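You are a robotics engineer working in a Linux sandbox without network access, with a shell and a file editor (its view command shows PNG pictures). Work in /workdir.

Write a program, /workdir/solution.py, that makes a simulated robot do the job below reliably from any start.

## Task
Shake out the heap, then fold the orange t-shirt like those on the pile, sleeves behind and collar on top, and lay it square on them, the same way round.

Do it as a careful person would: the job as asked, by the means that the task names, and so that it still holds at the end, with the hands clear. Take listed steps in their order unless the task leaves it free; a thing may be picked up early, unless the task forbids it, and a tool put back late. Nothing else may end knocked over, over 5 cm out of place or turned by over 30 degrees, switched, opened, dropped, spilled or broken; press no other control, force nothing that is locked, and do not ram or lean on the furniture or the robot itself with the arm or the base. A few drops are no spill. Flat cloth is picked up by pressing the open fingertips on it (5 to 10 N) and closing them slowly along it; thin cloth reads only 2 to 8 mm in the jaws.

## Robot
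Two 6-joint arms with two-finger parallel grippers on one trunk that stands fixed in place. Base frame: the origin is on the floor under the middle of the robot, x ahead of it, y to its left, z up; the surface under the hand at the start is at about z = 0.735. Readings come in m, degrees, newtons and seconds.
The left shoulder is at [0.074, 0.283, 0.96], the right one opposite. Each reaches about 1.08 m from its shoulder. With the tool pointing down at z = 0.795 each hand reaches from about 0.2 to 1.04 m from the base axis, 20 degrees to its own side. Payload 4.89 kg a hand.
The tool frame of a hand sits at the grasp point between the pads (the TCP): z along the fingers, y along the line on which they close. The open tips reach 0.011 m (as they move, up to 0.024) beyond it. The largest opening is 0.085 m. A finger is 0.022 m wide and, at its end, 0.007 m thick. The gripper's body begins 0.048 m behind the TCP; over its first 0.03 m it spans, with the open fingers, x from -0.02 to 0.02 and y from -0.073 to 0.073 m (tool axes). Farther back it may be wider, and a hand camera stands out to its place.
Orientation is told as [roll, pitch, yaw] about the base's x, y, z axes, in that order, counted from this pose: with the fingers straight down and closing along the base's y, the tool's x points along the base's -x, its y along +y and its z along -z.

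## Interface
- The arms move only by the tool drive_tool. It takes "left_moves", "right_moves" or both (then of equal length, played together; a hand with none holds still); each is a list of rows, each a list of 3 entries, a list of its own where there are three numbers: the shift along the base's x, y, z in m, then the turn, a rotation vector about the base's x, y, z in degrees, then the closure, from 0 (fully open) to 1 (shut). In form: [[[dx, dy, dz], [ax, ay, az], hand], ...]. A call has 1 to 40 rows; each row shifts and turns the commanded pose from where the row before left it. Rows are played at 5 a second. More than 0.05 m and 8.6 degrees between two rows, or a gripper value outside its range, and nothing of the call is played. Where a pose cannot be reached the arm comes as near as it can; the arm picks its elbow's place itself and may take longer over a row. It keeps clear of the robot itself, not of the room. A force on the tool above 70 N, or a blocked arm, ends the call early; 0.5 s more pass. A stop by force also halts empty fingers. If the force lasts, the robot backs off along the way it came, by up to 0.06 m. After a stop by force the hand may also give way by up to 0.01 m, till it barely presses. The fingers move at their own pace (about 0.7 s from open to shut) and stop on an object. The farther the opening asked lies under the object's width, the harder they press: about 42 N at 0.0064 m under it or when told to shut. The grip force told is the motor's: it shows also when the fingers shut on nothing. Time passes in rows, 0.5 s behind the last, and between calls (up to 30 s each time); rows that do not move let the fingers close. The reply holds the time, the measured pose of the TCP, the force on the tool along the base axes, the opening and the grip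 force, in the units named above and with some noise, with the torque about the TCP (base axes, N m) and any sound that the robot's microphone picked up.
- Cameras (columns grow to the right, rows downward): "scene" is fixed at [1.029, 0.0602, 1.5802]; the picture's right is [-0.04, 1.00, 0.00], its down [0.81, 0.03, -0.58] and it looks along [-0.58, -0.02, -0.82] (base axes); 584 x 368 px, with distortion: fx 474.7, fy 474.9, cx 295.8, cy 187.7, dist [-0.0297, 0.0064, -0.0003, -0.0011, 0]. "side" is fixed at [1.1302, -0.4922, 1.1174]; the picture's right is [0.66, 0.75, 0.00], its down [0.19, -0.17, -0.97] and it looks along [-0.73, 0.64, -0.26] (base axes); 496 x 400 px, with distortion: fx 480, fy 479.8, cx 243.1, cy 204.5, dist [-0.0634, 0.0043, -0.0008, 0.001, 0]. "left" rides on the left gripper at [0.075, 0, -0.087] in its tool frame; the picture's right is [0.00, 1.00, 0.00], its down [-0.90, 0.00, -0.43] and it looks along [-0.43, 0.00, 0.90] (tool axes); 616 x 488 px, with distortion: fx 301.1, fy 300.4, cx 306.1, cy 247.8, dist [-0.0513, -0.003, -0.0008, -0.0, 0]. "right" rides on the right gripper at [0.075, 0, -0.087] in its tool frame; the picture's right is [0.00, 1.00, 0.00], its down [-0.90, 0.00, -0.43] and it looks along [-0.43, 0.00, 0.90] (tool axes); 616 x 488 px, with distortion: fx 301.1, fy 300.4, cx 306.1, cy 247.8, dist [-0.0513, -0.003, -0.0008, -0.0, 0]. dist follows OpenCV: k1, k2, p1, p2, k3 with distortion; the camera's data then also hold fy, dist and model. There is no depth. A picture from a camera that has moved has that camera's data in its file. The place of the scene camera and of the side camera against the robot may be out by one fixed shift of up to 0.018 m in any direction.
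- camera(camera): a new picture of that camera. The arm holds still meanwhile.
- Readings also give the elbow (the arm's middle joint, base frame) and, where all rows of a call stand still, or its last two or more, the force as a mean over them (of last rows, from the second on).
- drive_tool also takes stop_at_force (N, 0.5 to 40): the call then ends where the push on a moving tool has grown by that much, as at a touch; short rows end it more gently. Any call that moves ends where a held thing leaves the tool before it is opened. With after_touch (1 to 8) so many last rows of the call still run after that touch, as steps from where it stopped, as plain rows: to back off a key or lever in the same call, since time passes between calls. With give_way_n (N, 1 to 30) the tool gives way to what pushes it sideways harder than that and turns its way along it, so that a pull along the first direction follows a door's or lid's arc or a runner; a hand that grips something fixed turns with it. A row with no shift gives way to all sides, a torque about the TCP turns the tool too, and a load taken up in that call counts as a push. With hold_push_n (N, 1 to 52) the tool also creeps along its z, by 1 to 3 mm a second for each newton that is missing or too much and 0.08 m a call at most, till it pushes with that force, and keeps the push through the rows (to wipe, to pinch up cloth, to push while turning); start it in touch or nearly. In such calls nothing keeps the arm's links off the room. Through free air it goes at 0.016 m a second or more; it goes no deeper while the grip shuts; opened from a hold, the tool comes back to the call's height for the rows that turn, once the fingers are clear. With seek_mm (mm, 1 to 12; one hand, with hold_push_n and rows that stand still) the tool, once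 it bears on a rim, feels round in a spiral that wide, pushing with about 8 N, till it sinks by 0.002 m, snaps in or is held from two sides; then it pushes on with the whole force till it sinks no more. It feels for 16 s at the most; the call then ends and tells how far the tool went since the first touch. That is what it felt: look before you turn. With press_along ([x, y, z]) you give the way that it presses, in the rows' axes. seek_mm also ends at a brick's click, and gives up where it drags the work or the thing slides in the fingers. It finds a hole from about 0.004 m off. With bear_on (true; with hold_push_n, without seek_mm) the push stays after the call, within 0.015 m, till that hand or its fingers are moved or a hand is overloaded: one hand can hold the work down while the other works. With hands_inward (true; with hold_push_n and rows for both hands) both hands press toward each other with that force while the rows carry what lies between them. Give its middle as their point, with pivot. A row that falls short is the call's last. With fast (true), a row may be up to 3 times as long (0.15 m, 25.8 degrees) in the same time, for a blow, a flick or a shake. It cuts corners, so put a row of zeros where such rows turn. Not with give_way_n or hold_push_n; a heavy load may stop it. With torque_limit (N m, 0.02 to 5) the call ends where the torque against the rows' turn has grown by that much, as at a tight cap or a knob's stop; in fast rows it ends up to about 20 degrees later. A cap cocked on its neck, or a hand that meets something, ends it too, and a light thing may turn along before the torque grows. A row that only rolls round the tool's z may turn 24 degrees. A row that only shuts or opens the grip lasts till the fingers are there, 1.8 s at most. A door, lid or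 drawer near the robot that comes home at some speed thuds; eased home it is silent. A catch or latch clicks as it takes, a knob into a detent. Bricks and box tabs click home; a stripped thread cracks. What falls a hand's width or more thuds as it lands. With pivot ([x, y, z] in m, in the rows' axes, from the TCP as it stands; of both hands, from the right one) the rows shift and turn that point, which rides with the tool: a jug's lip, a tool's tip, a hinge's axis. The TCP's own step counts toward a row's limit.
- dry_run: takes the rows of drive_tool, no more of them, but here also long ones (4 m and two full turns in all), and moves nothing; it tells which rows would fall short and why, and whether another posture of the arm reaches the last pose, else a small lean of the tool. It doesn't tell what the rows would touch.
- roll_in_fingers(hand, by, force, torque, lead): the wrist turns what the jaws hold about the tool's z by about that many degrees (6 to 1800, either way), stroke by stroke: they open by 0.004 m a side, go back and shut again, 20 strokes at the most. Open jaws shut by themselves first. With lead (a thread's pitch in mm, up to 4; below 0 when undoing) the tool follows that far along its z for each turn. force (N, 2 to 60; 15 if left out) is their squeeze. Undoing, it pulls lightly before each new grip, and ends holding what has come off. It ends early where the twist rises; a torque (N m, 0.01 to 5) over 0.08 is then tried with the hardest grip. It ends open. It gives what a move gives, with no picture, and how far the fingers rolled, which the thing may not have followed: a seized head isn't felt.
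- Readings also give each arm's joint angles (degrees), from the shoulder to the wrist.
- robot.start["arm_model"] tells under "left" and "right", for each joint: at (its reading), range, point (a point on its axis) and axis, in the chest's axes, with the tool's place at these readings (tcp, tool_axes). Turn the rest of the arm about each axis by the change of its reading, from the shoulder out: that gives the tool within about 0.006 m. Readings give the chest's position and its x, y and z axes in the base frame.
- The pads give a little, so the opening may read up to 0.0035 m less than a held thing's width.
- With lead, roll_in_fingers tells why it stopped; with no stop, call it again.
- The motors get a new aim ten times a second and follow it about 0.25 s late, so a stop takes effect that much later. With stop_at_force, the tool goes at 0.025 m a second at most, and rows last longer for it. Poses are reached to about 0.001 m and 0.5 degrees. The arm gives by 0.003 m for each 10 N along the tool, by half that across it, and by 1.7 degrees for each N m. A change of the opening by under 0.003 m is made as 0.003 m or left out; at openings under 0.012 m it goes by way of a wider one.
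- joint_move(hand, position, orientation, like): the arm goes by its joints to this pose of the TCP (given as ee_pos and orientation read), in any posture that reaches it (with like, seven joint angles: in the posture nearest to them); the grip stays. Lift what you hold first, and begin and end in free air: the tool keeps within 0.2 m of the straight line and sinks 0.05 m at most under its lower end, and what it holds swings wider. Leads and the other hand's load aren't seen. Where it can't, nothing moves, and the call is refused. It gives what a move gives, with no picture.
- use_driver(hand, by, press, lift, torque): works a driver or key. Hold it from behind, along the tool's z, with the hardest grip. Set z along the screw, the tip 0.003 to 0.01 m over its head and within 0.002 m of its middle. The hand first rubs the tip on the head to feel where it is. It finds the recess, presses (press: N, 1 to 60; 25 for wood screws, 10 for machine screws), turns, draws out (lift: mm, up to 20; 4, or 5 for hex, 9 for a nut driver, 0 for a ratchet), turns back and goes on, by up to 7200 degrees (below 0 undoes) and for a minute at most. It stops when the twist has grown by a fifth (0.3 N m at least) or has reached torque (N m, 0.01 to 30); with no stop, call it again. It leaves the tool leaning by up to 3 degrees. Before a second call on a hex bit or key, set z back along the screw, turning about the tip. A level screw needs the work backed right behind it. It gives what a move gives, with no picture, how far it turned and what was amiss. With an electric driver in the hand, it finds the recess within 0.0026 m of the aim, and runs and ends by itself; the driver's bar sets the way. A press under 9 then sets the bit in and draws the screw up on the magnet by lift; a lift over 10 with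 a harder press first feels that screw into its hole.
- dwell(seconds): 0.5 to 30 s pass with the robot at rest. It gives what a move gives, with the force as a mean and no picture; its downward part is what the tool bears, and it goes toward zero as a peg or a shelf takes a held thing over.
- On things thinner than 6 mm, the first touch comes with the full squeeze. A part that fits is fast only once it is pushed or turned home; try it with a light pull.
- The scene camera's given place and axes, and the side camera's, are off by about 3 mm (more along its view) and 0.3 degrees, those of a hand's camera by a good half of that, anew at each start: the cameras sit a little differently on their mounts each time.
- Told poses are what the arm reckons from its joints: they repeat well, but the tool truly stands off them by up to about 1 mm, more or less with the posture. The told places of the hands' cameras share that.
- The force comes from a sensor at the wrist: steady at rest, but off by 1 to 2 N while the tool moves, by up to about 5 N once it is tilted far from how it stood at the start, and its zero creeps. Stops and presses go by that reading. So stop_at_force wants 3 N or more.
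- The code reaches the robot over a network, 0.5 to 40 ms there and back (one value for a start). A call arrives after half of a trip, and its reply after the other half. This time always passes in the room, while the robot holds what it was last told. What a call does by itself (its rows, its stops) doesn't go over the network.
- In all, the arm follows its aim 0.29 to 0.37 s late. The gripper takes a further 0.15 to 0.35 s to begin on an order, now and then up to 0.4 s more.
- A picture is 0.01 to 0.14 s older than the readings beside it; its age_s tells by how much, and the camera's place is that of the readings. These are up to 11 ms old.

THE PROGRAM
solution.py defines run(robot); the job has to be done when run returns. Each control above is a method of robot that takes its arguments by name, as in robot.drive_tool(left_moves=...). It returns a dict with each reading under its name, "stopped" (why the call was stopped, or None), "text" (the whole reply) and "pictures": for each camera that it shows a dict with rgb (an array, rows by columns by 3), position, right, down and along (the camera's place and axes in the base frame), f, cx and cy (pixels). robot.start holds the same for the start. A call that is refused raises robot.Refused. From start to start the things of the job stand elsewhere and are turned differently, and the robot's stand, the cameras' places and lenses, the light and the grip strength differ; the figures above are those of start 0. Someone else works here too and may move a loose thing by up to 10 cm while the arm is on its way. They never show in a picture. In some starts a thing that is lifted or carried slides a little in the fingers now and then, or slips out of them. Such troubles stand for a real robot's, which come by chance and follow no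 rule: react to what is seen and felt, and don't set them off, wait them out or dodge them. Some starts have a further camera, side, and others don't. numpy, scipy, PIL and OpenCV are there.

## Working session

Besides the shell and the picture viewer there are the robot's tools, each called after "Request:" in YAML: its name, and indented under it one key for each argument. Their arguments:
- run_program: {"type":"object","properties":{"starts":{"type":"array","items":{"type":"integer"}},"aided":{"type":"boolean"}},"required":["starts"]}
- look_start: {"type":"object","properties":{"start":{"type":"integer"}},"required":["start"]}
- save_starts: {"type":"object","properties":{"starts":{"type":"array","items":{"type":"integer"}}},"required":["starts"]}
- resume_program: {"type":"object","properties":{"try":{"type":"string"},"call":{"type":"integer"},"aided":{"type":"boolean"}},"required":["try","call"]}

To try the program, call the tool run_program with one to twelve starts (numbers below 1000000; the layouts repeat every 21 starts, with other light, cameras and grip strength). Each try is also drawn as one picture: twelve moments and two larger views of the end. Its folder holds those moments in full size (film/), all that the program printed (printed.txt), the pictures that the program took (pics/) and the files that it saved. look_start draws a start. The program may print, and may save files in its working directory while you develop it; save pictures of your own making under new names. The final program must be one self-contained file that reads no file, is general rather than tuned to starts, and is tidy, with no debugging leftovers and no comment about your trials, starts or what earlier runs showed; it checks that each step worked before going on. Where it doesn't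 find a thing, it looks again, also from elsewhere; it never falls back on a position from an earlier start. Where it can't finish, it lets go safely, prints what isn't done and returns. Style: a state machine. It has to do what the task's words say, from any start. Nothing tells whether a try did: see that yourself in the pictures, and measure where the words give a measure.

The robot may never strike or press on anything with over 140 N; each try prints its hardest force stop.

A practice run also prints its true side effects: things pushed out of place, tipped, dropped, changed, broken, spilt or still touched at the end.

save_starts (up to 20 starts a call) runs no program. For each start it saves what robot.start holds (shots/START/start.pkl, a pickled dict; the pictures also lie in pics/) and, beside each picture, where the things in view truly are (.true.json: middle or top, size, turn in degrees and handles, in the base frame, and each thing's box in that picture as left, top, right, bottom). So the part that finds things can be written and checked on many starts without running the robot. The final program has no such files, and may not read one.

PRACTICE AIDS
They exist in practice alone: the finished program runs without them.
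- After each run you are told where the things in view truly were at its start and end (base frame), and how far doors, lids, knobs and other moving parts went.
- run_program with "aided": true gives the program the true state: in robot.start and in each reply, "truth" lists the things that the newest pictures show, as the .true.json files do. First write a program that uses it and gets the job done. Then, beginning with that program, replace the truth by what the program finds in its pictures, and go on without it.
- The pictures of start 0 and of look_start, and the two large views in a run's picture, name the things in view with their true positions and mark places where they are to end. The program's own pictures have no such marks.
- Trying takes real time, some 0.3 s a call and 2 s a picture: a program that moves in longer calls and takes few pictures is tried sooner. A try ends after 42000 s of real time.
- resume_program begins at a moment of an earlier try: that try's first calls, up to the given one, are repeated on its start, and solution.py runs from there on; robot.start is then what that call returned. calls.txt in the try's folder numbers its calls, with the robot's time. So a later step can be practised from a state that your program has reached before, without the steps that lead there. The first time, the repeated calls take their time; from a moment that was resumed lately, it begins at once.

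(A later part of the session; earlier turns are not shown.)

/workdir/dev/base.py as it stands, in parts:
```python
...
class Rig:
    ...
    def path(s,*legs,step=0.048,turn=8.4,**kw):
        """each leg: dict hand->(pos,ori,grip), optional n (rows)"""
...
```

View /workdir/dev/o.png

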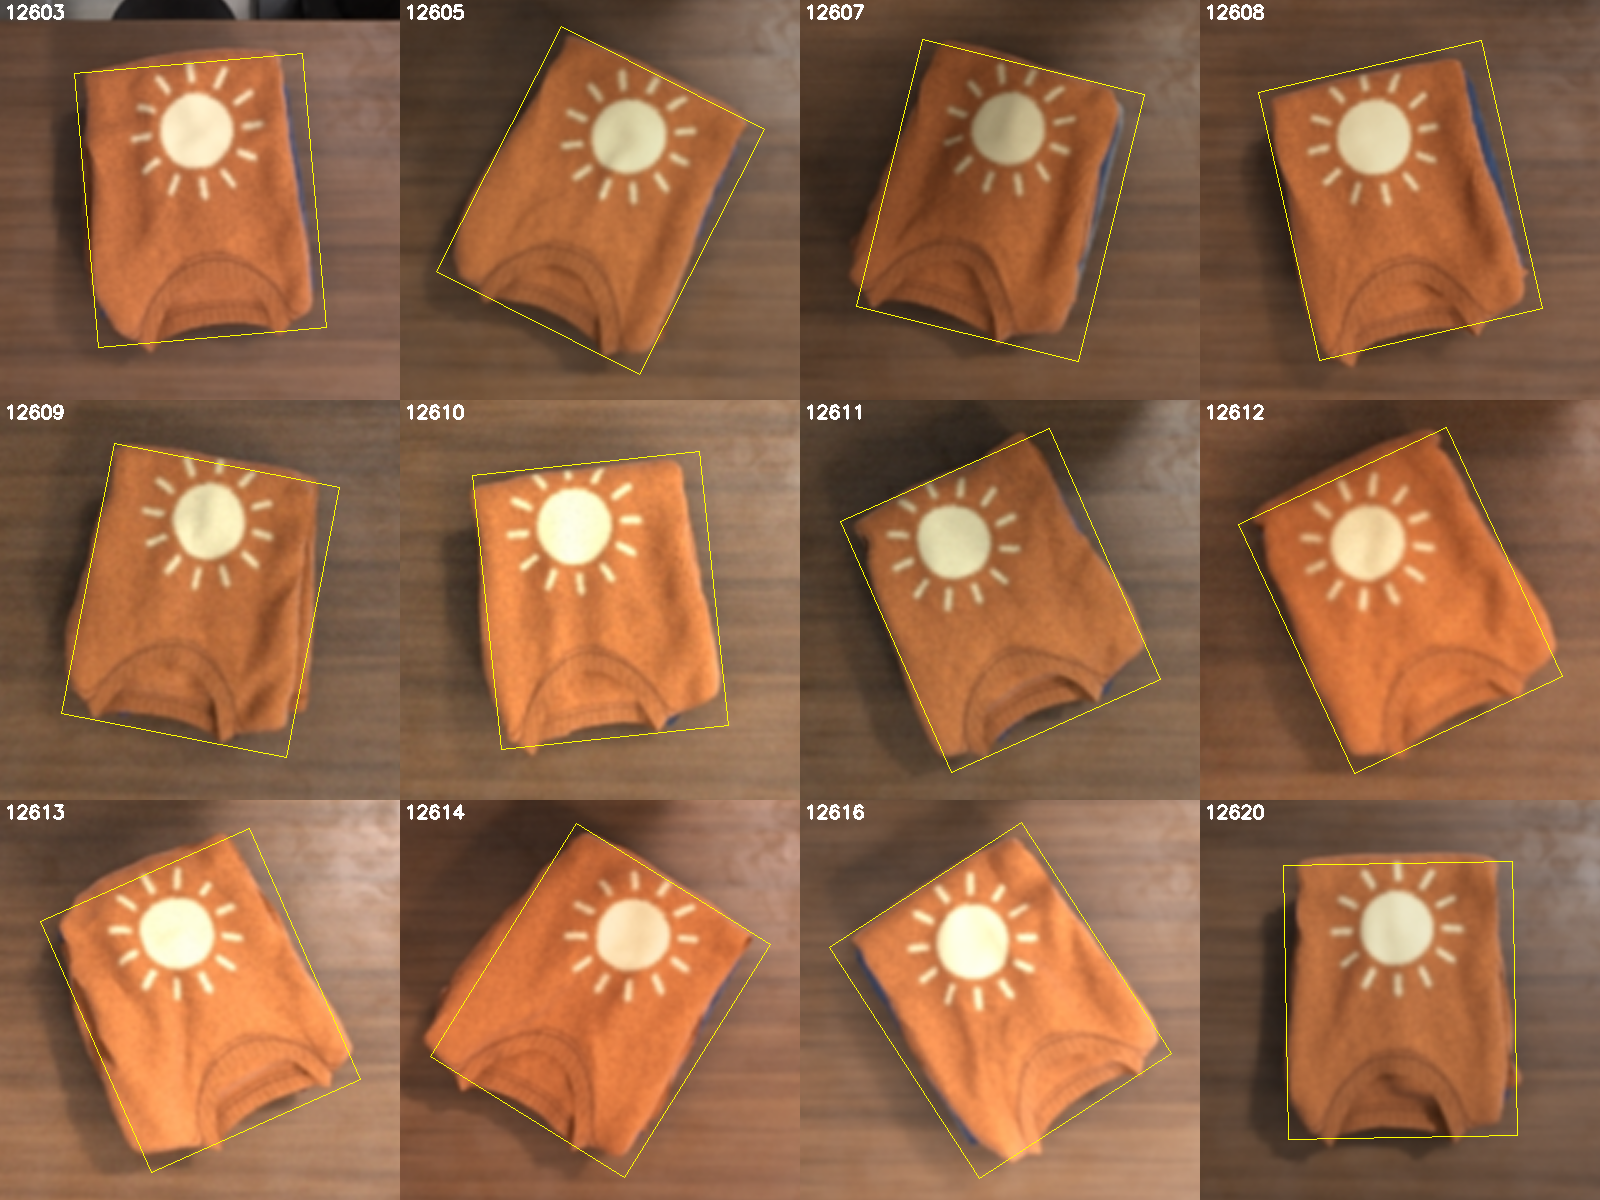

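```bash
cd /workdir && cat dev/lays.py && python3 dev/lays.py $(cd runs; ls -d 049_*)
```

```text
# lays.py run...: every CHECK picture of the runs (also rejected lays), with the strip that led to it
exec(open('dev/t6.py').read().split("if __name__")[0])
import json,os
T=json.load(open('dev/truth_piles.json')); ims=[]; S=int(os.environ.get('S',260))
for r in sys.argv[1:]:
    x,y,a=T[r.split('start')[1]]; F=Frame((x,y),direction(a+90)); h=np.array([0.11,0.0915]); strip=flat=None
    for f in sorted(glob.glob(f'runs/{r}/pics/*.png'),key=lambda f:int(f.split('/')[-1].split('_')[0])):
        if not f.endswith(('left.png','right.png')): continue
        j=json.load(open(f[:-3]+'json'))
        if j['position'][2]<1.2 or j['along'][2]>-0.9: continue
        if abs(j['position'][2]-1.235)<0.01:
            pl=Plan(loadpic(f),PACKET_RIM_Z); s=pl.shirt()
            if s and distance(s.centre,F.origin)<0.05 and strip is not None:
                q=F.local(s.outline); v=np.array(list(faults(s,F).values())).round(2)
                print(r,f.split('/')[-1],np.round(np.ptp(q,axis=0)*1000),v)
                im=show(pl,c=F.origin,R=0.16,S=S,lines=[np.array([F.at(a*h[0],b*h[1]) for a,b in ((1,1),(1,-1),(-1,-1),(-1,1))])])
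                cv2.putText(im,f"{r.split('start')[1]} {v[0]} {v[2]} {v[3]}",(4,16),0,0.5,(255,255,255),1); ims+=[flat,strip,im]; strip=None
            continue
        pl=Plan(loadpic(f),SHIRT_RIM_Z); s=pl.shirt()
        if not s or s.print_spot() is None: continue
        if s.area>0.125: flat=show(pl,c=s.centre,R=0.28,S=S)
        elif 0.058<s.area<0.08: strip=show(pl,c=s.centre,R=0.26,S=S)
sheet(ims,int(os.environ.get('N',6)))
049_start12603 106_right.png [234. 176.] [0.67 0.   0.37 0.64 0.4 ]
049_start12605 108_right.png [225. 208.] [1.07 0.   1.29 0.98 0.35]
049_start12605 310_right.png [226. 187.] [0.34 0.   0.88 0.76 0.  ]
049_start12608 106_right.png [220. 190.] [0.41 0.   1.19 0.84 0.38]
049_start12608 274_right.png [222. 196.] [0.77 0.   1.04 0.83 0.25]
049_start12608 439_right.png [224. 177.] [0.46 0.5  0.67 0.65 0.1 ]
049_start12609 104_right.png [223. 200.] [0.75 0.   0.82 0.74 0.15]
049_start12610 111_right.png [222. 185.] [0.3  0.   0.43 0.64 0.44]
049_start12611 110_right.png [234. 192.] [0.65 0.   0.69 0.9  0.57]
049_start12611 260_right.png [224. 192.] [0.45 0.   0.73 0.87 0.67]
049_start12612 117_right.png [223. 179.] [0.27 0.   0.86 0.75 0.19]
049_start12612 449_right.png [227. 197.] [0.67 0.   1.13 0.83 0.06]
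049_start12612 593_right.png [233. 192.] [0.56 0.   0.83 0.69 0.37]
049_start12613 109_right.png [226. 208.] [1.07 0.   0.86 0.95 0.09]
049_start12613 306_right.png [222. 186.] [0.4  0.   0.89 0.77 0.52]
049_start12613 1188_right.png [235. 195.] [0.68 0.   0.61 0.8  0.46]
049_start12614 109_right.png [233. 209.] [1.12 0.   0.76 0.91 0.91]
049_start12614 327_right.png [231. 202.] [0.87 0.   0.83 0.83 0.22]
049_start12614 503_right.png [230. 194.] [0.51 0.   1.16 0.93 0.01]
049_start12614 855_right.png [232. 198.] [0.78 0.   0.51 0.77 0.3 ]
049_start12616 108_right.png [228. 175.] [0.4  0.   0.38 0.63 0.09]
049_start12620 109_right.png [230. 188.] [0.54 0.   0.76 0.68 0.04]
```

View /workdir/dev/o.png

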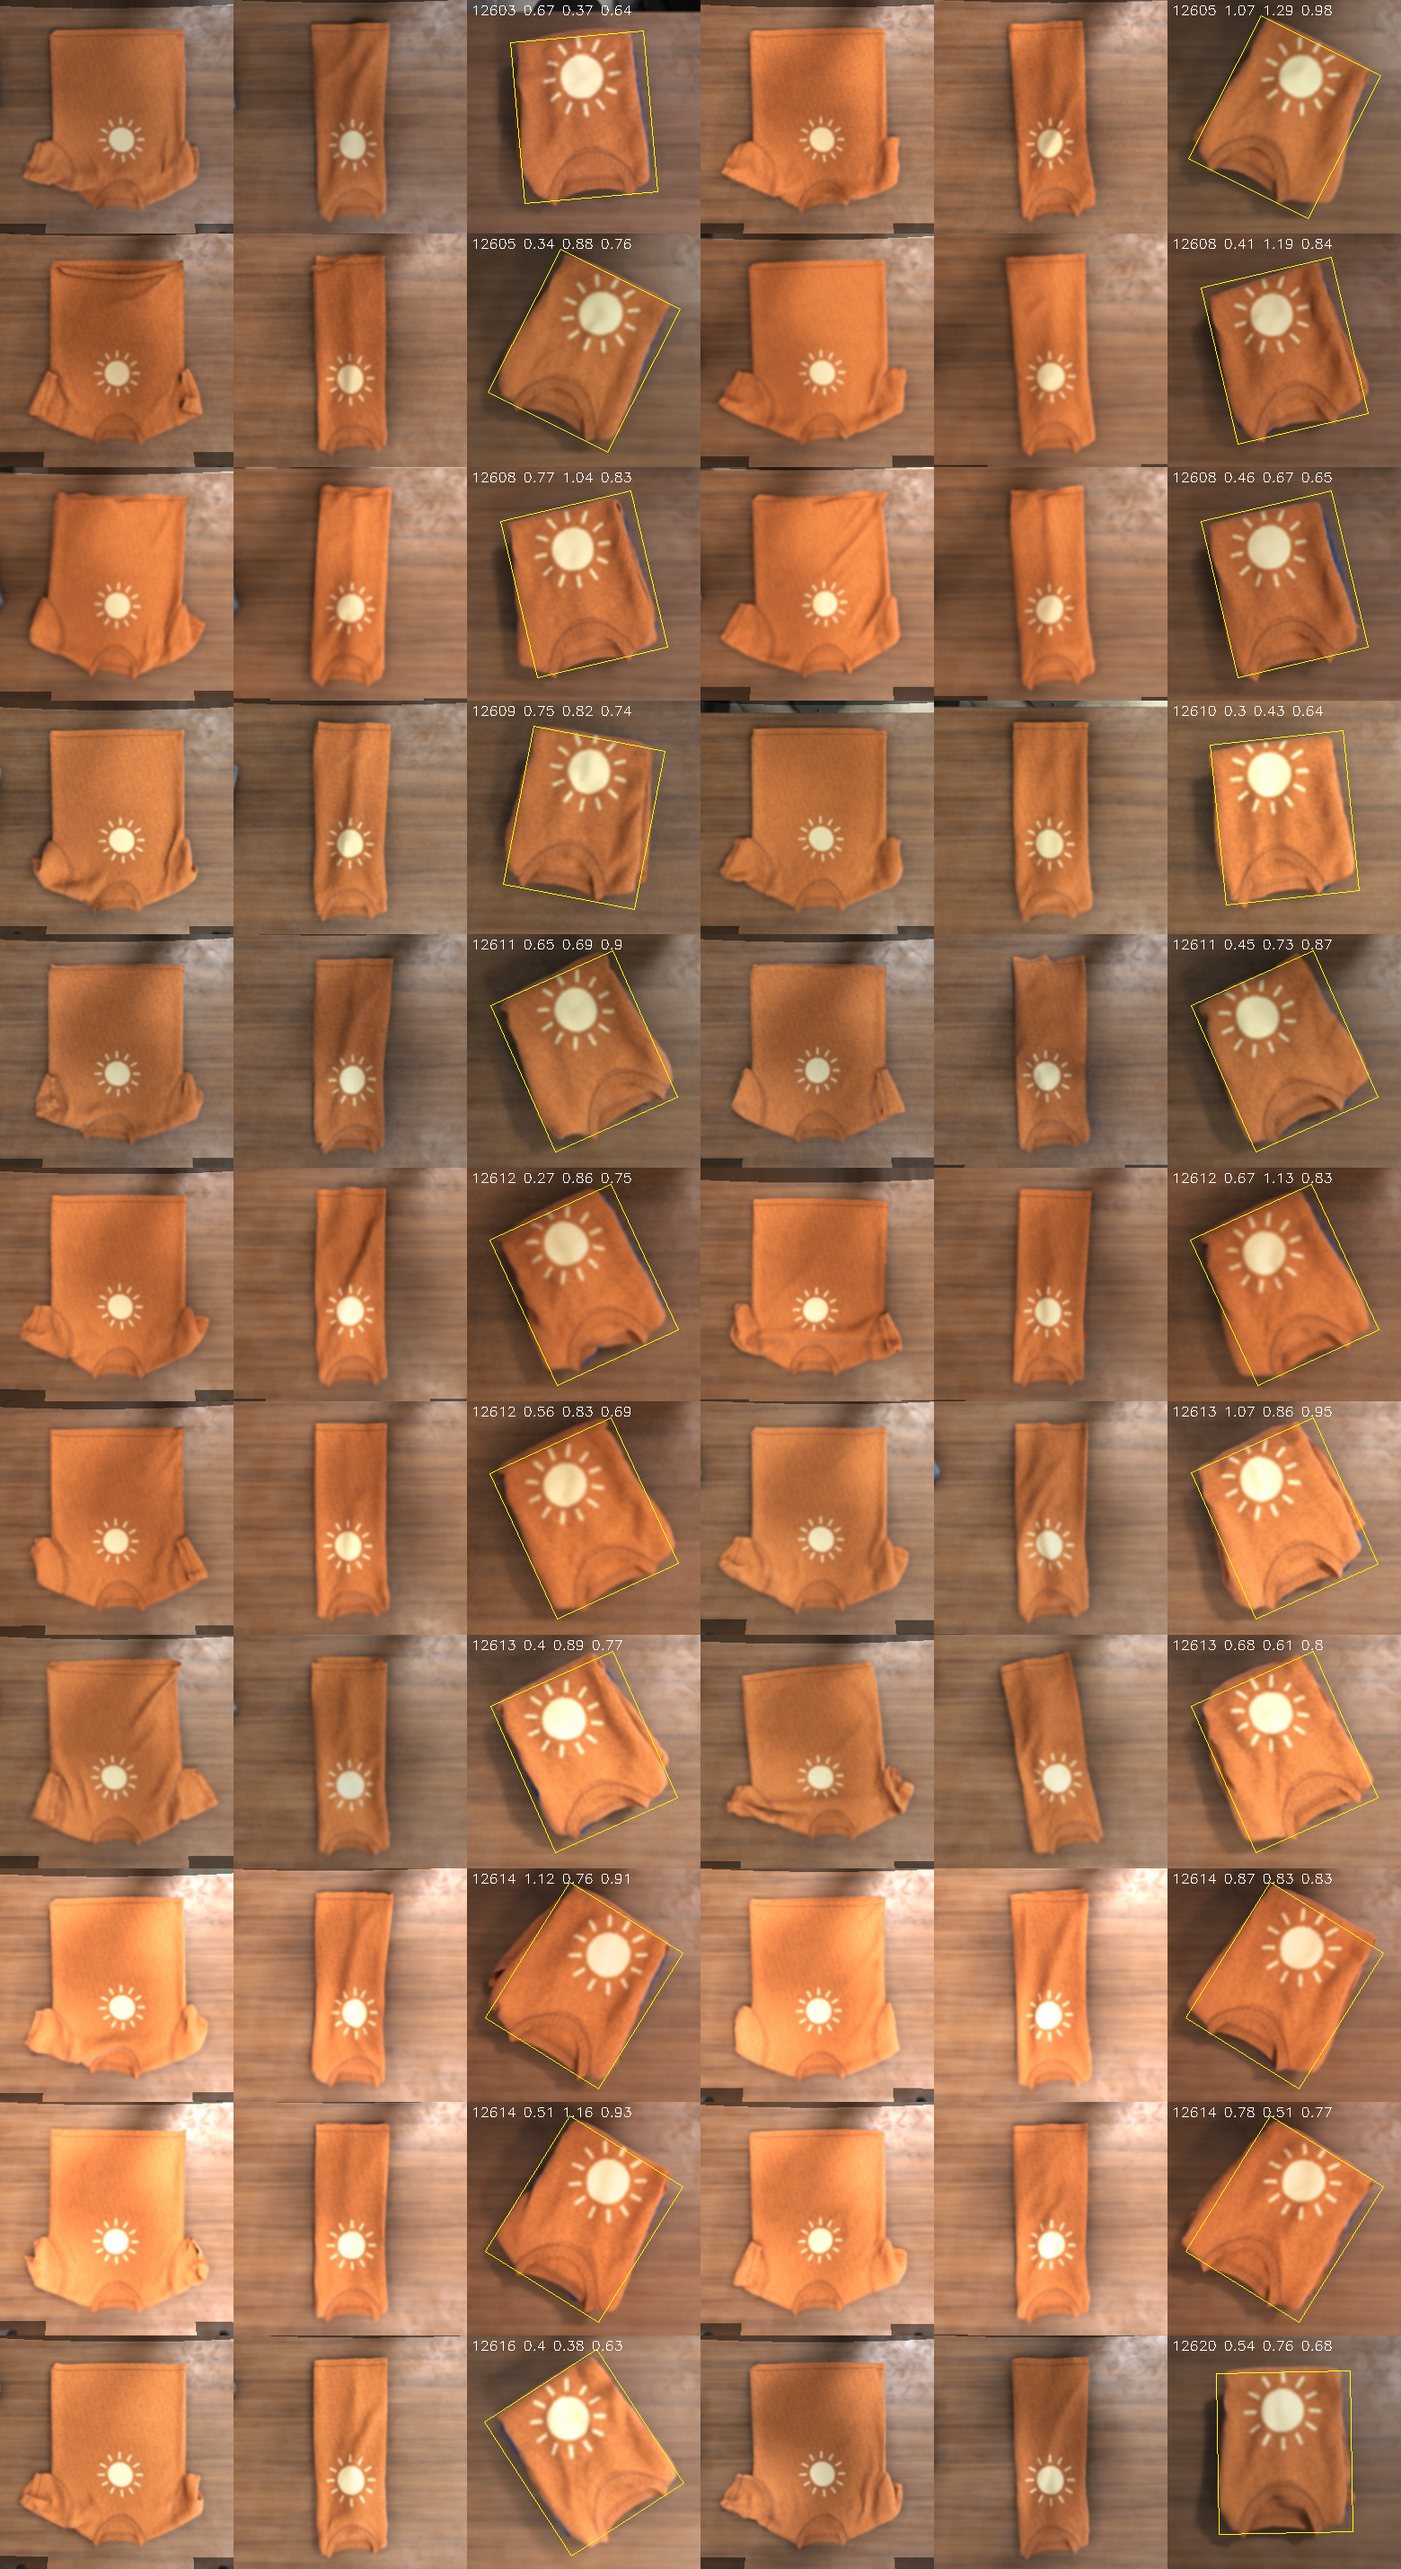

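```bash
cd /workdir && sed -n 340,620p src/d_job.py
```

```text
        turn = np.clip(wrapped(heading(goal.u) - heading(pile.u)), -120 * ahead, 120 * ahead)
        curve = CubicHermiteSpline([0, 1], [start.origin, start.at(ahead, aside)],
                                   [ahead * start.u, ahead * direction(heading(start.u) + turn)])
        yaw = closing_yaw(pile.u, heading(-start.u))

        def behind(share, gap, height=0.0035, step=0.048):
            push = unit(curve(share, 1))
            p = arms.pinch("right", curve(share) - (FOLDED_SIZE[1] / 2 + 0.004 + gap) * push,
                           yaw + wrapped(heading(push) - heading(start.u)), OPEN, height, 18 * push)
            return Leg({"right": (p.place, p.turn)}, step=step)

        self.travel(behind(0, 0.035, 0.16).poses)
        arms.go(behind(0, 0.035, step=0.03), behind(0, 0, step=0.015),
                *(behind(share, 0, step=0.02) for share in np.linspace(0, 1, 9)[1:]),
                behind(1, 0.03), behind(1, 0.04, 0.16))

    def put_down(self):
        """Let go of whatever is held: on the spot if the hands are low, else back where it was taken."""
        arms = self.arms
        pinches, arms.holding = arms.holding, []
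        if not pinches:
            return
        hands = [p.hand for p in pinches]
        height = min(arms.tip(hand)[2] for hand in hands) - TABLE_Z
        if height > 0.1:
            back = [replace(over(pinches, lift), opening=None) for lift in (max(height - 0.1, 0.03), 0.03)]
            with suppress(Trouble):
                arms.go(*arms.choose(list, (back, back[1:], [Leg(arms.shifted(hands, [0, 0, 0.08 - height]))])))
        arms.holding = pinches
        arms.release(opening=0.04)

    # ---- states

    def survey(self):
        """Find the table's edges, the pile and the heap, and choose a free lane for folding."""
        arms = self.arms
        self.travel({"left": self.look_pose("left", np.array([0.53, 0.15]), 0.6),
                     "right": self.look_pose("right", np.array([0.44, -0.35]), 0.6)})
        left, right = (arms.view(hand, TABLE_Z) for hand in HANDS)
        sightings = [shirt for shirt in (left.shirt(), right.shirt()) if shirt]
        if sightings:
            self.where = max(sightings, key=lambda shirt: shirt.area).centre
        pile = arms.view("right", PILE_RIM_Z).pile()
        self.pile = fit_whole(pile, PILE) if pile and pile.whole else None
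        if not self.pile or self.pile.error > 0.003:
            self.find_pile(pile.centre if pile else SEARCH_SPOTS[1])
        covered = np.any([shirt.mask for shirt in sightings] + [self.on_pile(GRID, 0.03)], axis=0)
        near_edge = right.table_edge(0, (-0.5, 0.1), (0.55, 0.12), covered)
        left_edge = left.table_edge(1, (0.42, 0.8), (0.1, 0.75), covered)
        arms.wall_y = right.table_edge(1, (0.4, 0.7), (self.pile.origin[1] - 0.12, -1.08), covered)
        self.hem_x = max(near_edge + 0.035, 0.34)
        self.hem_y = min(-0.02, left_edge - SHIRT_LENGTH)
        self.lane_y = max(min(0.0, left_edge - 0.26), self.pile.patch.outline[:, 1].max() + 0.28)
        return State.INSPECT

    def inspect(self):
        """Look at the shirt and tell from its outline what it needs next."""
        self.shirt = self.find(Plan.shirt, self.where, 0.6 if self.shakes else 0.42, SHIRT_RIM_Z)
        self.where = self.shirt.centre
        state = State.CHECK if self.shirt_on_pile() else self.next_on_table()
        self.remaining = REMAINING[state]
        return State.RETURN_PILE if self.pile_home and state is not State.LOCATE_PILE else state

    def shake_out(self):
        """Take the heap by two corners, stretch it, shake it and draw it over the table."""
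        arms, corners = self.arms, self.corners_to_shake_by()
        near_x = max(self.hem_x, 0.38)
        hang_x = near_x + 0.13

        def turn(pinches):
            return wrapped(90 - heading(pinches[0].spot - pinches[1].spot))

        def plan(twists):
            near_yaw = (heading(corners[0] - corners[1]) - 90) / 2
            pinches = [self.corner_pinch(hand, corner, near_yaw, twist)
                       for hand, corner, twist in zip(HANDS, corners, twists)]
            slack_span = max(distance(*corners) - 0.024, 0.25)
            return pinches, self.hoist(pinches, np.array([hang_x, self.lane_y]), 0.52, turn(pinches), slack_span)

        def held(x, height, span, **leg):
            return self.carried(arms.holding, np.array([x, self.lane_y]), height, turn(arms.holding), span, **leg)

        try:
            self.pick_and_move(plan, [(0, 0), (25, 0), (-25, 0), (0, 180), (180, 0)])
        except OutOfReach:
            return State.PULL_NEARER
        arms.go(held(hang_x, 0.52, 0.62, step=0.02), stop_at_force=4)
        span = arms.tip("left")[1] - arms.tip("right")[1] - 0.015
        arms.go(*(held(hang_x + swing, 0.52, span, step=0.15) for swing in (0, 0.09, -0.05, 0.09, -0.05, 0)), fast=True)
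        arms.go(held(near_x, 0.44, span), Leg(rows=2), held(near_x, 0.38, span), held(near_x + 0.33, 0.04, span - 0.01))
        arms.release()
        self.shakes, self.hem_is_next = self.shakes + 1, True
        self.where = np.array([near_x + 0.22, self.lane_y])
        return State.INSPECT

    def pull_nearer(self):
        """One hand cannot reach its corner: the other hand draws that corner toward it."""
        corners = dict(zip(HANDS, self.corners_to_shake_by()))
        far = max(HANDS, key=lambda hand: distance(corners[hand], SHOULDER[hand][:2]))
        hand, start = other(far), corners[far]
        way = np.array([self.hem_x + 0.22, self.lane_y + SIDE[far] * 0.2]) - start
        goal = start + unit(way) * min(np.linalg.norm(way), 0.3)

        def plan(twist):
            p = self.corner_pinch(hand, start, 0, twist)
            stops = ((p.spot, 0.06), ((p.spot + goal) / 2, 0.12), (goal, 0.025))
            return [p], [Leg({hand: self.arms.pose(hand, spot, height, p.turn)}) for spot, height in stops]

        self.travel({})
        self.pick_and_move(plan, (0, 25, -25, 180))
        self.arms.release()
        self.where = (goal + corners[hand]) / 2
        return State.INSPECT

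    def spread(self):
        """Hang the shirt by its hem corners and draw it over the table, front up and collar away."""
        shirt, hem = self.shirt, fit_hem(self.shirt)
        back_up = shirt.print_spot() is None and hem.local(shirt.rim(hem.at(-0.4, 0), hem.u))[0] > -0.075
        within = [hem.near(-SHIRT_LENGTH, side * SHIRT_WIDTH / 2) - side * 0.011 * hem.v + 0.03 * hem.u
                  for side in ((-1, 1) if back_up else (1, -1))]
        spots = [shirt.rim(point, -hem.u) + 0.006 * hem.u for point in within]
        try:
            sideways = self.pick_and_move(lambda option: self.by_the_hem(spots, option), (0, -90, -70))
        except OutOfReach:
            return State.SHAKE_OUT
        self.arms.release(opening=0.04)
        self.hem_is_next = sideways != 0
        self.where = np.array([self.hem_x + SHIRT_LENGTH / 2, self.lane_y])
        return State.INSPECT

    def fold_right(self):
        """Fold the right side with its sleeve behind."""
        self.fold_under(-1, offsets=(0.068, 0.077), lifts=(0.17, 0.12), pull=0.035)
        return State.INSPECT

    def fold_left(self):
        """Fold the left side with its sleeve behind, which leaves a strip."""
        self.fold_under(1, offsets=(0.074, 0.083), lifts=(0.145, 0.115), pull=0.008)
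        return State.INSPECT

    def locate_pile(self):
        """Look at the pile afresh before laying the shirt on it."""
        self.find_pile(self.pile.origin)
        return State.STACK

    def fetch_pile(self):
        """Both hands cannot get over the pile: slide it next to the strip, for the time being."""
        pile = self.pile
        self.pile_home = self.pile_home or pile
        turn = np.clip(15 - heading(pile.u), -35, 35)
        chord = direction(heading(pile.v) + turn / 2)
        goal = pile.origin + chord * max(self.shirt.outline[:, 1].min() - 0.22 - pile.origin[1], 0.04) / chord[1]
        self.slide_pile(Frame(goal, direction(heading(pile.u) + turn)))
        self.find_pile(goal)
        return State.INSPECT

    def stack(self):
        """Lift the strip by its middle so that it hangs in two, and lay it on the pile, collar up."""
        fit, arms = self.fit, self.arms
        outs = [SIDE[hand] * fit.v for hand in HANDS]
        middle = np.mean([self.shirt.rim(fit.near(0, 0) - FOLD_LINE * fit.u, out) for out in outs], axis=0)

        def lift(tilts):
            return [self.doubled(middle + 0.01 * fit.u, fit.u, 0.1, tilts), self.doubled(middle, fit.u, 0.29, tilts)]

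        def plan(posture):
            pinches = [arms.pinch(hand, middle + GRIP_SPAN / 2 * out, heading(-out), GRIP_WIDTH, 0.0005, -tilt * out)
                       for hand, out, tilt in zip(HANDS, outs, posture[1])]
            return pinches, lift(posture[1]) + self.lay(posture, 0.012)

        try:
            posture = self.pick(plan, self.lay_postures())
        except OutOfReach:
            return State.FETCH_PILE
        arms.go(*lift(posture[1]))
        for _ in range(4):
            arms.go(self.lay(posture)[0], Leg(rows=2))
            if not self.follow_pile():
                break
            least_change = sorted(self.lay_postures(), key=lambda each: distance(each[1], posture[1]))
            posture = arms.choose(lambda each: self.lay(each, 0.012), least_change)
        legs = self.lay(posture)
        arms.go(*legs[:-2])
        arms.holding, self.where = [], self.pile.origin
        arms.go(*legs[-2:])
        return State.PAT

    def pat(self):
        """Pat the folded shirt flat: with open fingers from its fold to its collar, and with narrow ones back."""
        pile, arms = self.pile, self.arms

        def above(along, height, step=0.048):
            height += PILE_HEIGHT + finger_reach(arms.opening["right"]) - TIP
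            pose = arms.pose("right", pile.at(along, 0), height, turned(heading(pile.u)), leans_along(pile.u, 50))
            return Leg({"right": pose}, step=step)

        self.travel(above(-FOLDED_SIZE[0] / 2, 0.13).poses)
        for opening, spots in PATS.items():
            arms.go(Leg(arms.shifted(["right"], 0), opening))
            arms.go(*(leg for along, height in spots for leg in (
                above(along, 0.07), above(along, height, 0.025), Leg(), above(along, 0.07))))
        return State.INSPECT

    def return_pile(self):
        """Slide the pile back to where it stood, and follow it by the outline of what lies on top."""
        home, loaded = self.pile_home, self.shirt_on_pile()
        thing, z = (Plan.shirt, PACKET_RIM_Z) if loaded else (Plan.pile, PILE_RIM_Z)
        top = self.find(thing, self.pile.origin, 0.5, z).shape(self.pile)
        self.slide_pile(home)
        self.pile = Fit(self.find(thing, home.origin, 0.5, z), top, home.origin, home.u)
        if loaded:
            self.where = self.pile.origin
        if abs(self.pile.local(home.origin)[1]) < 0.02:
            self.pile_home = None
        return State.INSPECT

    def check(self):
        """Measure the folded shirt against the pile under it."""
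        self.shirt = self.find(Plan.shirt, self.pile.origin, 0.5, PACKET_RIM_Z)
        if not self.shirt.whole:
            raise Trouble("the shirt on the pile is not all in view")
        worst, share = max(faults(self.shirt, self.pile).items(), key=lambda fault: fault[1])
        tries_to_spare = TRIES[State.TAKE_BACK] - self.visits[State.TAKE_BACK] > 1
        if share > (SAFELY_NEAT if tries_to_spare else 1):
            print(f"The folded shirt is not neat enough, going by {worst}.")
            return State.TAKE_BACK
        self.remaining = None
        return State.FINISH

    def take_back(self):
        """Lift the shirt off the pile by a shoulder and draw it along the lane, to begin again."""
        arms, pile = self.arms, self.pile
        inner = GRID[morph(self.shirt.mask, cv2.MORPH_ERODE, 0.012)]
        inner = inner[self.on_pile(inner, -0.035)]
        if not len(inner):
            return State.SHAKE_OUT
        p = arms.pinch("right", inner[np.argmax(inner @ (pile.u + pile.v))], heading(pile.u), 0.04, PILE_HEIGHT + 0.002)
        self.travel({})
        arms.go(*approach([p]))
        arms.take([p])
        middle, slant = np.array([self.hem_x + 0.26, self.lane_y]), np.array([0.18, 0.12])
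        stops = ((p.spot, 0.35), (middle, 0.55), (middle + slant, 0.46), (middle - slant, 0.03))
        arms.go(*(Leg({p.hand: arms.pose(p.hand, spot, height, turned(p.yaw))}) for spot, height in stops))
        arms.release()
        self.visits = Counter({State.TAKE_BACK: self.visits[State.TAKE_BACK]})
        self.where, self.shakes, self.hem_is_next = middle, 1, False
        return State.INSPECT

    def recover(self):
        """After any trouble: put the shirt down and look again."""
        self.put_down()
        return State.INSPECT if self.lane_y is not None else State.SURVEY

    def finish(self):
        """Let go, put the pile back if it was fetched, and take the hands away."""
        self.put_down()
        if self.pile_home:
            with suppress(Trouble):
                self.return_pile()
        self.travel({})
        return State.END


def run(robot):
    Job(robot).run()
```

```bash
cd /workdir && for r in runs/049_*; do python3 - "$r" <<'E'
import sys,os,glob
r=sys.argv[1]; fs=glob.glob(r+'/pics/*.png'); ts=[os.path.getmtime(f) for f in fs]
print(r,len(fs),'pics; span s',round(max(ts)-min(ts)))
E
done; ls runs/049_start12608; cat runs/049_start12608/printed.txt; head -5 runs/049_start12608/calls.txt | cut -c1-300; grep -n -i -E "short|reach|stopp|left the|slip|thud" runs/049_*/calls.txt | cut -c1-260 | head -40
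```

```text
runs/049_start12603 27 pics; span s 0
runs/049_start12605 68 pics; span s 0
runs/049_start12607 159 pics; span s 0
runs/049_start12608 94 pics; span s 0
runs/049_start12609 27 pics; span s 0
runs/049_start12610 28 pics; span s 0
runs/049_start12611 56 pics; span s 0
runs/049_start12612 120 pics; span s 0
runs/049_start12613 251 pics; span s 0
runs/049_start12614 173 pics; span s 0
runs/049_start12616 27 pics; span s 0
runs/049_start12620 27 pics; span s 0
calls.txt
film
film.png
pics
printed.txt
solution.py
FOLD_LEFT: a move fell short (out of reach).
The folded shirt is not neat enough, going by cloth sticking out.
The folded shirt is not neat enough, going by cloth sticking out.
FOLD_LEFT: a move fell short (out of reach).
The shirt lies folded on the pile.
1 0.1 s dry_run
2 2.4 s drive_tool
3 2.4 s camera
4 2.5 s camera
5 2.8 s camera
```

```bash
cd /workdir && cat src/c_move.py; grep -n "def confirms" -A16 src/b_see.py; grep -n "^def faults" -A32 src/b_see.py
```

```text
# ---------------------------------------------------------------- moving

SHOULDER = {"left": np.array([0.06, 0.42, 0.96]), "right": np.array([0.06, -0.42, 0.96])}
SIDE = {"left": 1, "right": -1}
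TIP = 0.024                                  # how far the shut fingertips reach beyond the TCP
CAMERA = np.array([-0.075, 0, 0.087 + TIP])  # from the fingertips, with the fingers pointing down
LEANS = np.stack(np.mgrid[-60:61:2, -60:61:2], axis=-1).reshape(-1, 2).astype(float)


class Trouble(Exception):
    """A step did not go as planned."""


class OutOfReach(Trouble):
    """A move was not begun, as the arms cannot make it."""


def other(hand):
    return HANDS[1 - HANDS.index(hand)]


def leaning(lean):
    """The turn that points the fingers from straight down toward `lean`, by its length in degrees."""
    lean = np.asarray(lean, float)
    return Rotation.from_rotvec(np.stack([lean[..., 1], -lean[..., 0], 0 * lean[..., 0]], -1), degrees=True)


def turned(yaw, lean=(0, 0)):
    return leaning(lean) * Rotation.from_euler("z", yaw, degrees=True)


def leans(easy=(0, 0), barred=(0, 0)):
    """Extra leans, the least first: toward `easy` they count little, and none goes toward `barred`."""
    allowed = LEANS[LEANS @ np.asarray(barred) < 1]
    cost = np.sum(allowed ** 2, axis=1) - 0.85 * np.maximum(allowed @ np.asarray(easy), 0) ** 2
    return allowed[np.argsort(cost, kind="stable")]


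def leans_along(way, most):
    """Extra leans, the least first, all along one line."""
    return np.outer(sorted(range(-most, most + 1, 2), key=abs), way)


def closing_yaw(way, near):
    """The yaw, within a quarter turn of `near`, at which the fingers close along `way`."""
    return near + wrapped(heading(way) - 90 - near, 180)


def finger_reach(opening):
    """How far the fingertips reach beyond the TCP at an opening."""
    return np.sqrt(0.0571 ** 2 - (opening / 2 - 0.0052) ** 2) - 0.0322


@dataclass
class Leg:
    """A straight piece of a path: the hands' goals, their opening, the longest row and the fewest rows."""
    poses: dict = field(default_factory=dict)
    opening: float = None
    step: float = 0.048
    rows: int = 1


@dataclass
class Pinch:
    """Where and how one hand takes up flat cloth; `place` is the TCP's with the open tips on it."""
    hand: str
    spot: np.ndarray
    yaw: float
    opening: float
    place: np.ndarray
    turn: Rotation


def over(pinches, height):
    poses = {p.hand: (p.place + p.turn.apply([0, 0, height]), p.turn) for p in pinches}
    return Leg(poses, opening=pinches[0].opening)


def approach(pinches):
    return [over(pinches, 0.16), over(pinches, 0.07)]


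class Arms:
    """Both arms, driven along legs."""

    def __init__(self, robot):
        self.robot, self.reading = robot, robot.start
        self.aim = {hand: self.measured(hand) for hand in HANDS}
        self.opening = {hand: self.reading[hand + "_opening"] for hand in HANDS}
        self.holding = []       # the pinches by which cloth is held
        self.wall_y = -np.inf   # the arms stay to the left of this

    def measured(self, hand):
        turn = Rotation.from_euler("xyz", self.reading[hand + "_orientation"], degrees=True)
        return np.array(self.reading[hand + "_ee_pos"], float), turn

    def tip(self, hand):
        place, turn = self.aim[hand]
        return place - turn.apply([0, 0, TIP])

    def has_cloth(self, hand):
        return self.reading[hand + "_opening"] > 0.0008

    def in_reach(self, hand, tip, turn):
        """Whether the arm is neither stretched out, nor folded onto its own base, nor at the wall."""
        fingers = turn.apply([0, 0, -1])
        wrist = tip - (TIP + 0.242) * fingers - SHOULDER[hand]
        radius = np.linalg.norm(wrist[..., :2], axis=-1)
        angle = np.arctan2(wrist[..., 1], wrist[..., 0]) + SIDE[hand] * np.arcsin(0.133 / np.maximum(radius, 0.14))
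        out = np.stack([np.cos(angle), np.sin(angle), 0 * angle], axis=-1)
        link = np.cross(np.cross([0, 0, 1], out), fingers)
        forearm_end = wrist + 0.1 * link / np.linalg.norm(link, axis=-1, keepdims=True)
        forearm_out = np.sum(forearm_end * out, axis=-1)
        rightmost = np.minimum(SHOULDER[hand][1] + np.minimum(forearm_out * out[..., 1], wrist[..., 1]) - 0.085,
                               (tip + turn.apply(CAMERA))[..., 1] - 0.04)
        return ((np.hypot(forearm_out, forearm_end[..., 2]) < 0.803) & (radius > 0.275)
                & (fingers[..., 2] < -0.45) & (rightmost > self.wall_y))

    def pose(self, hand, spot, height, turn, extra=leans()):
        """The TCP's place and turn with the shut fingertips over a spot, leaning more only where reach demands."""
        tip = np.array([*spot, TABLE_Z + height])
        if not self.in_reach(hand, tip, turn):
            turns = leaning(extra) * turn
            good = np.flatnonzero(self.in_reach(hand, tip, turns))
            if not len(good):
                raise OutOfReach(f"the {hand} hand cannot reach {np.round(tip, 2)}")
            turn = turns[int(good[0])]
        return tip + turn.apply([0, 0, TIP]), turn

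    def pinch(self, hand, spot, yaw, opening, floor=0.0, tilt=(0, 0)):
        """A pinch on cloth that lies `floor` above the table; the hand leans only so that both tips touch."""
        turn = self.pose(hand, spot, floor + 0.03, turned(yaw, tilt), leans_along(direction(yaw), 30))[1]
        up = turn.apply([0, 0, 1])
        clearance = finger_reach(opening) * up[2] + 0.011 * np.linalg.norm(up[:2]) - 0.001
        place = np.array([*(spot + 0.012 * up[:2]), TABLE_Z + floor + clearance])
        return Pinch(hand, np.array(spot), yaw, opening, place, turn)

    def shifted(self, hands, shift):
        return {hand: (self.aim[hand][0] + shift, self.aim[hand][1]) for hand in hands}

    def rows(self, legs, whole=False):
        """The rows for each hand that the legs move, and the aims and openings after them."""
        hands = [hand for hand in HANDS if any(hand in leg.poses for leg in legs)]
        aim, opening, rows = dict(self.aim), dict(self.opening), {hand: [] for hand in hands}
        for leg in legs:
            goal = {**aim, **leg.poses}
            shifts = {hand: goal[hand][0] - aim[hand][0] for hand in hands}
            turns = {hand: (goal[hand][1] * aim[hand][1].inv()).as_rotvec(degrees=True) for hand in hands}
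            count = 1 if whole else int(np.ceil(max(
                leg.rows, *(np.linalg.norm(shift) / leg.step for shift in shifts.values()),
                *(np.linalg.norm(turn) / 8.4 for turn in turns.values()))))
            for hand in hands:
                if leg.opening is not None and hand in leg.poses:
                    opening[hand] = leg.opening
                closure = float(np.clip(1 - opening[hand] / OPEN, 0, 1))
                rows[hand] += [[(shifts[hand] / count).tolist(), (turns[hand] / count).tolist(), closure]] * count
            aim = goal
        return rows, aim, opening

    def can(self, legs):
        """Whether the arms can follow the legs without meeting the robot or their limits."""
        rows = self.rows(legs, whole=True)[0]
        return "fall short" not in self.robot.dry_run(**{hand + "_moves": rows[hand] for hand in rows})["text"]

    def choose(self, plan, options):
        """The first option whose legs, given by `plan`, the arms can follow."""
        for option in options:
            with suppress(Trouble):
                if self.can(plan(option)):
                    return option
        raise OutOfReach("the arms cannot make the move")

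    def go(self, *legs, **options):
        """Follow the legs; lost cloth, or an early end other than an asked-for touch, is trouble."""
        rows, aim, opening = self.rows(legs)
        for first in range(0, len(next(iter(rows.values()))), 40):
            moves = {hand + "_moves": rows[hand][first:first + 40] for hand in rows}
            self.reading = self.robot.drive_tool(**moves, **options)
            stopped = self.reading["stopped"] or ("out of reach" in self.reading["text"] and "out of reach")
            if stopped:
                break
        measured = {hand: self.measured(hand) for hand in HANDS}
        leeway = 0.03 if "fast" in options else 0.012
        astray = any(distance(measured[hand][0], aim[hand][0]) > leeway for hand in HANDS)
        self.aim, self.opening = measured if stopped or astray else aim, opening
        self.check_hold()
        if (stopped or astray) and "stop_at_force" not in options:
            raise Trouble(f"a move fell short ({stopped or 'a hand is off its aim'})")

    def check_hold(self):
        for p in self.holding:
            if not self.has_cloth(p.hand):
                raise Trouble(f"the {p.hand} hand holds no cloth")

    def view(self, hand, z):
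        picture = self.robot.camera(camera=hand)["pictures"][hand]
        return Plan(picture, z, self.opening[hand])

    def take(self, pinches):
        """From just above the cloth: press the open fingertips on it and close them along it."""
        hands = [p.hand for p in pinches]
        rest = {hand: self.reading[hand + "_force"][2] for hand in hands}
        self.go(over(pinches, 0.012), replace(over(pinches, 0.0), rows=2))
        for _ in range(5):
            push = {hand: self.reading[hand + "_force"][2] - rest[hand] for hand in hands}
            if all(5 < force < 10.5 for force in push.values()):
                break
            self.go(Leg({hand: self.shifted([hand], [0, 0, (push[hand] - 8) / 3200])[hand] for hand in hands}))
        wide = pinches[0].opening
        self.holding = pinches
        self.go(*(Leg(self.shifted(hands, [0, 0, finger_reach(opening) - finger_reach(wide)]), opening)
                  for opening in (np.linspace(wide, 0, 4)[1:] if wide > 0.045 else [0.0])), Leg())

    def release(self, away=(0, 0), opening=0.024):
        """Open a little and rise off the cloth, drawing `away` from it."""
        hands, self.holding = [p.hand for p in self.holding], []
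        self.go(Leg(self.shifted(hands, 0), opening=opening, rows=2), Leg(self.shifted(hands, [*away, 0.05])))
116:    def confirms(self, patch, spot):
117-        """Whether the shirt's outline around a spot is still about where an earlier view had it."""
118-        inside, outside = (cells(patch.outline + offset * patch.normals) for offset in (-0.012, 0.02))
119-        usable = ((distance(patch.outline, spot) < 0.12) & self.seen[inside] & self.seen[outside]
120-                  & patch.mask[inside] & ~patch.mask[outside])
121-        step = (self.orange[inside] - self.orange[outside])[usable]
122-        return len(step) < 10 or np.mean(step > 0.15) > 0.55
123-
124-
125-class Patch:
126-    """A thing's area in a plan view."""
127-
128-    def __init__(self, mask, plan):
129-        self.mask, self.plan = mask, plan
130-        self.points = GRID[mask]
131-        self.centre = self.points.mean(axis=0)
132-        self.area = area_of(mask)
270:def faults(packet, pile):
271-    """How far the folded shirt is from lying neatly on the pile, each fault as a share of what is allowed."""
272-    shape, print_spot = packet.shape(pile), packet.print_spot()
273-    low, high = np.percentile(shape[:, :2], [0.5, 99.5], axis=0)
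274-    low_off, high_off = low - PILE[:, :2].min(axis=0), high - PILE[:, :2].max(axis=0)
275-    sides = [(shape[:, :2] @ out)[shape[:, 2:] @ out > 0.7] for out in (-X, Y, -Y)]
276-    beside = ndimage.distance_transform_edt(~packet.mask) * CELL
277-    return {"its size and edges": np.abs([low_off, high_off, high_off - low_off]).max() / 0.025,
278-            "the pile showing": beside[packet.plan.blue() & (beside < 0.05)].max(initial=0) / 0.02,
279-            "cloth sticking out": max(np.percentile(side, 98) - np.median(side) for side in sides) / 0.015,
280-            "its squareness": (1 - packet.area / np.prod(high - low)) / 0.195,
281-            "its front being off the middle":
282-                np.inf if print_spot is None else abs((print_spot - packet.centre) @ pile.v) / 0.018}
```

```bash
cd /workdir && cat dev/seq.py; S=170 N=10 python3 dev/seq.py 049_start12613 | tail -70
```

```text
# seq.py run [first]: all inspection plan views of a run
exec(open('dev/t6.py').read().split("if __name__")[0])
import re,json,os
ims=[]; S=int(os.environ.get('S',330)); r=sys.argv[1]; first=int(sys.argv[2]) if len(sys.argv)>2 else 6
for f in sorted(glob.glob(f'runs/{r}/pics/*.png'),key=lambda f:int(f.split('/')[-1].split('_')[0])):
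    n=int(f.split('/')[-1].split('_')[0])
    if not f.endswith(('left.png','right.png')) or n<first: continue
    j=json.load(open(f[:-3]+'json'))
    if j['position'][2]<1.2 or j['along'][2]>-0.9: continue
    pl=Plan(loadpic(f),TABLE_Z+0.004); s=pl.shirt()
    if not s: continue
    h=fit_hem(s); pts=[(c,(0,255,255)) for c in s.corners()]
    im=show(pl,pts,c=s.centre,R=0.33,S=S,lines=[h.origin+h.shape[:,:2]@np.vstack([h.u,h.v])] if h else [])
    cv2.putText(im,f'{n} A{s.area:.3f} c{s.centre.round(2)}',(4,16),0,0.5,(255,255,255),1); ims.append(im)
sheet(ims,int(os.environ.get("N",5)))
```

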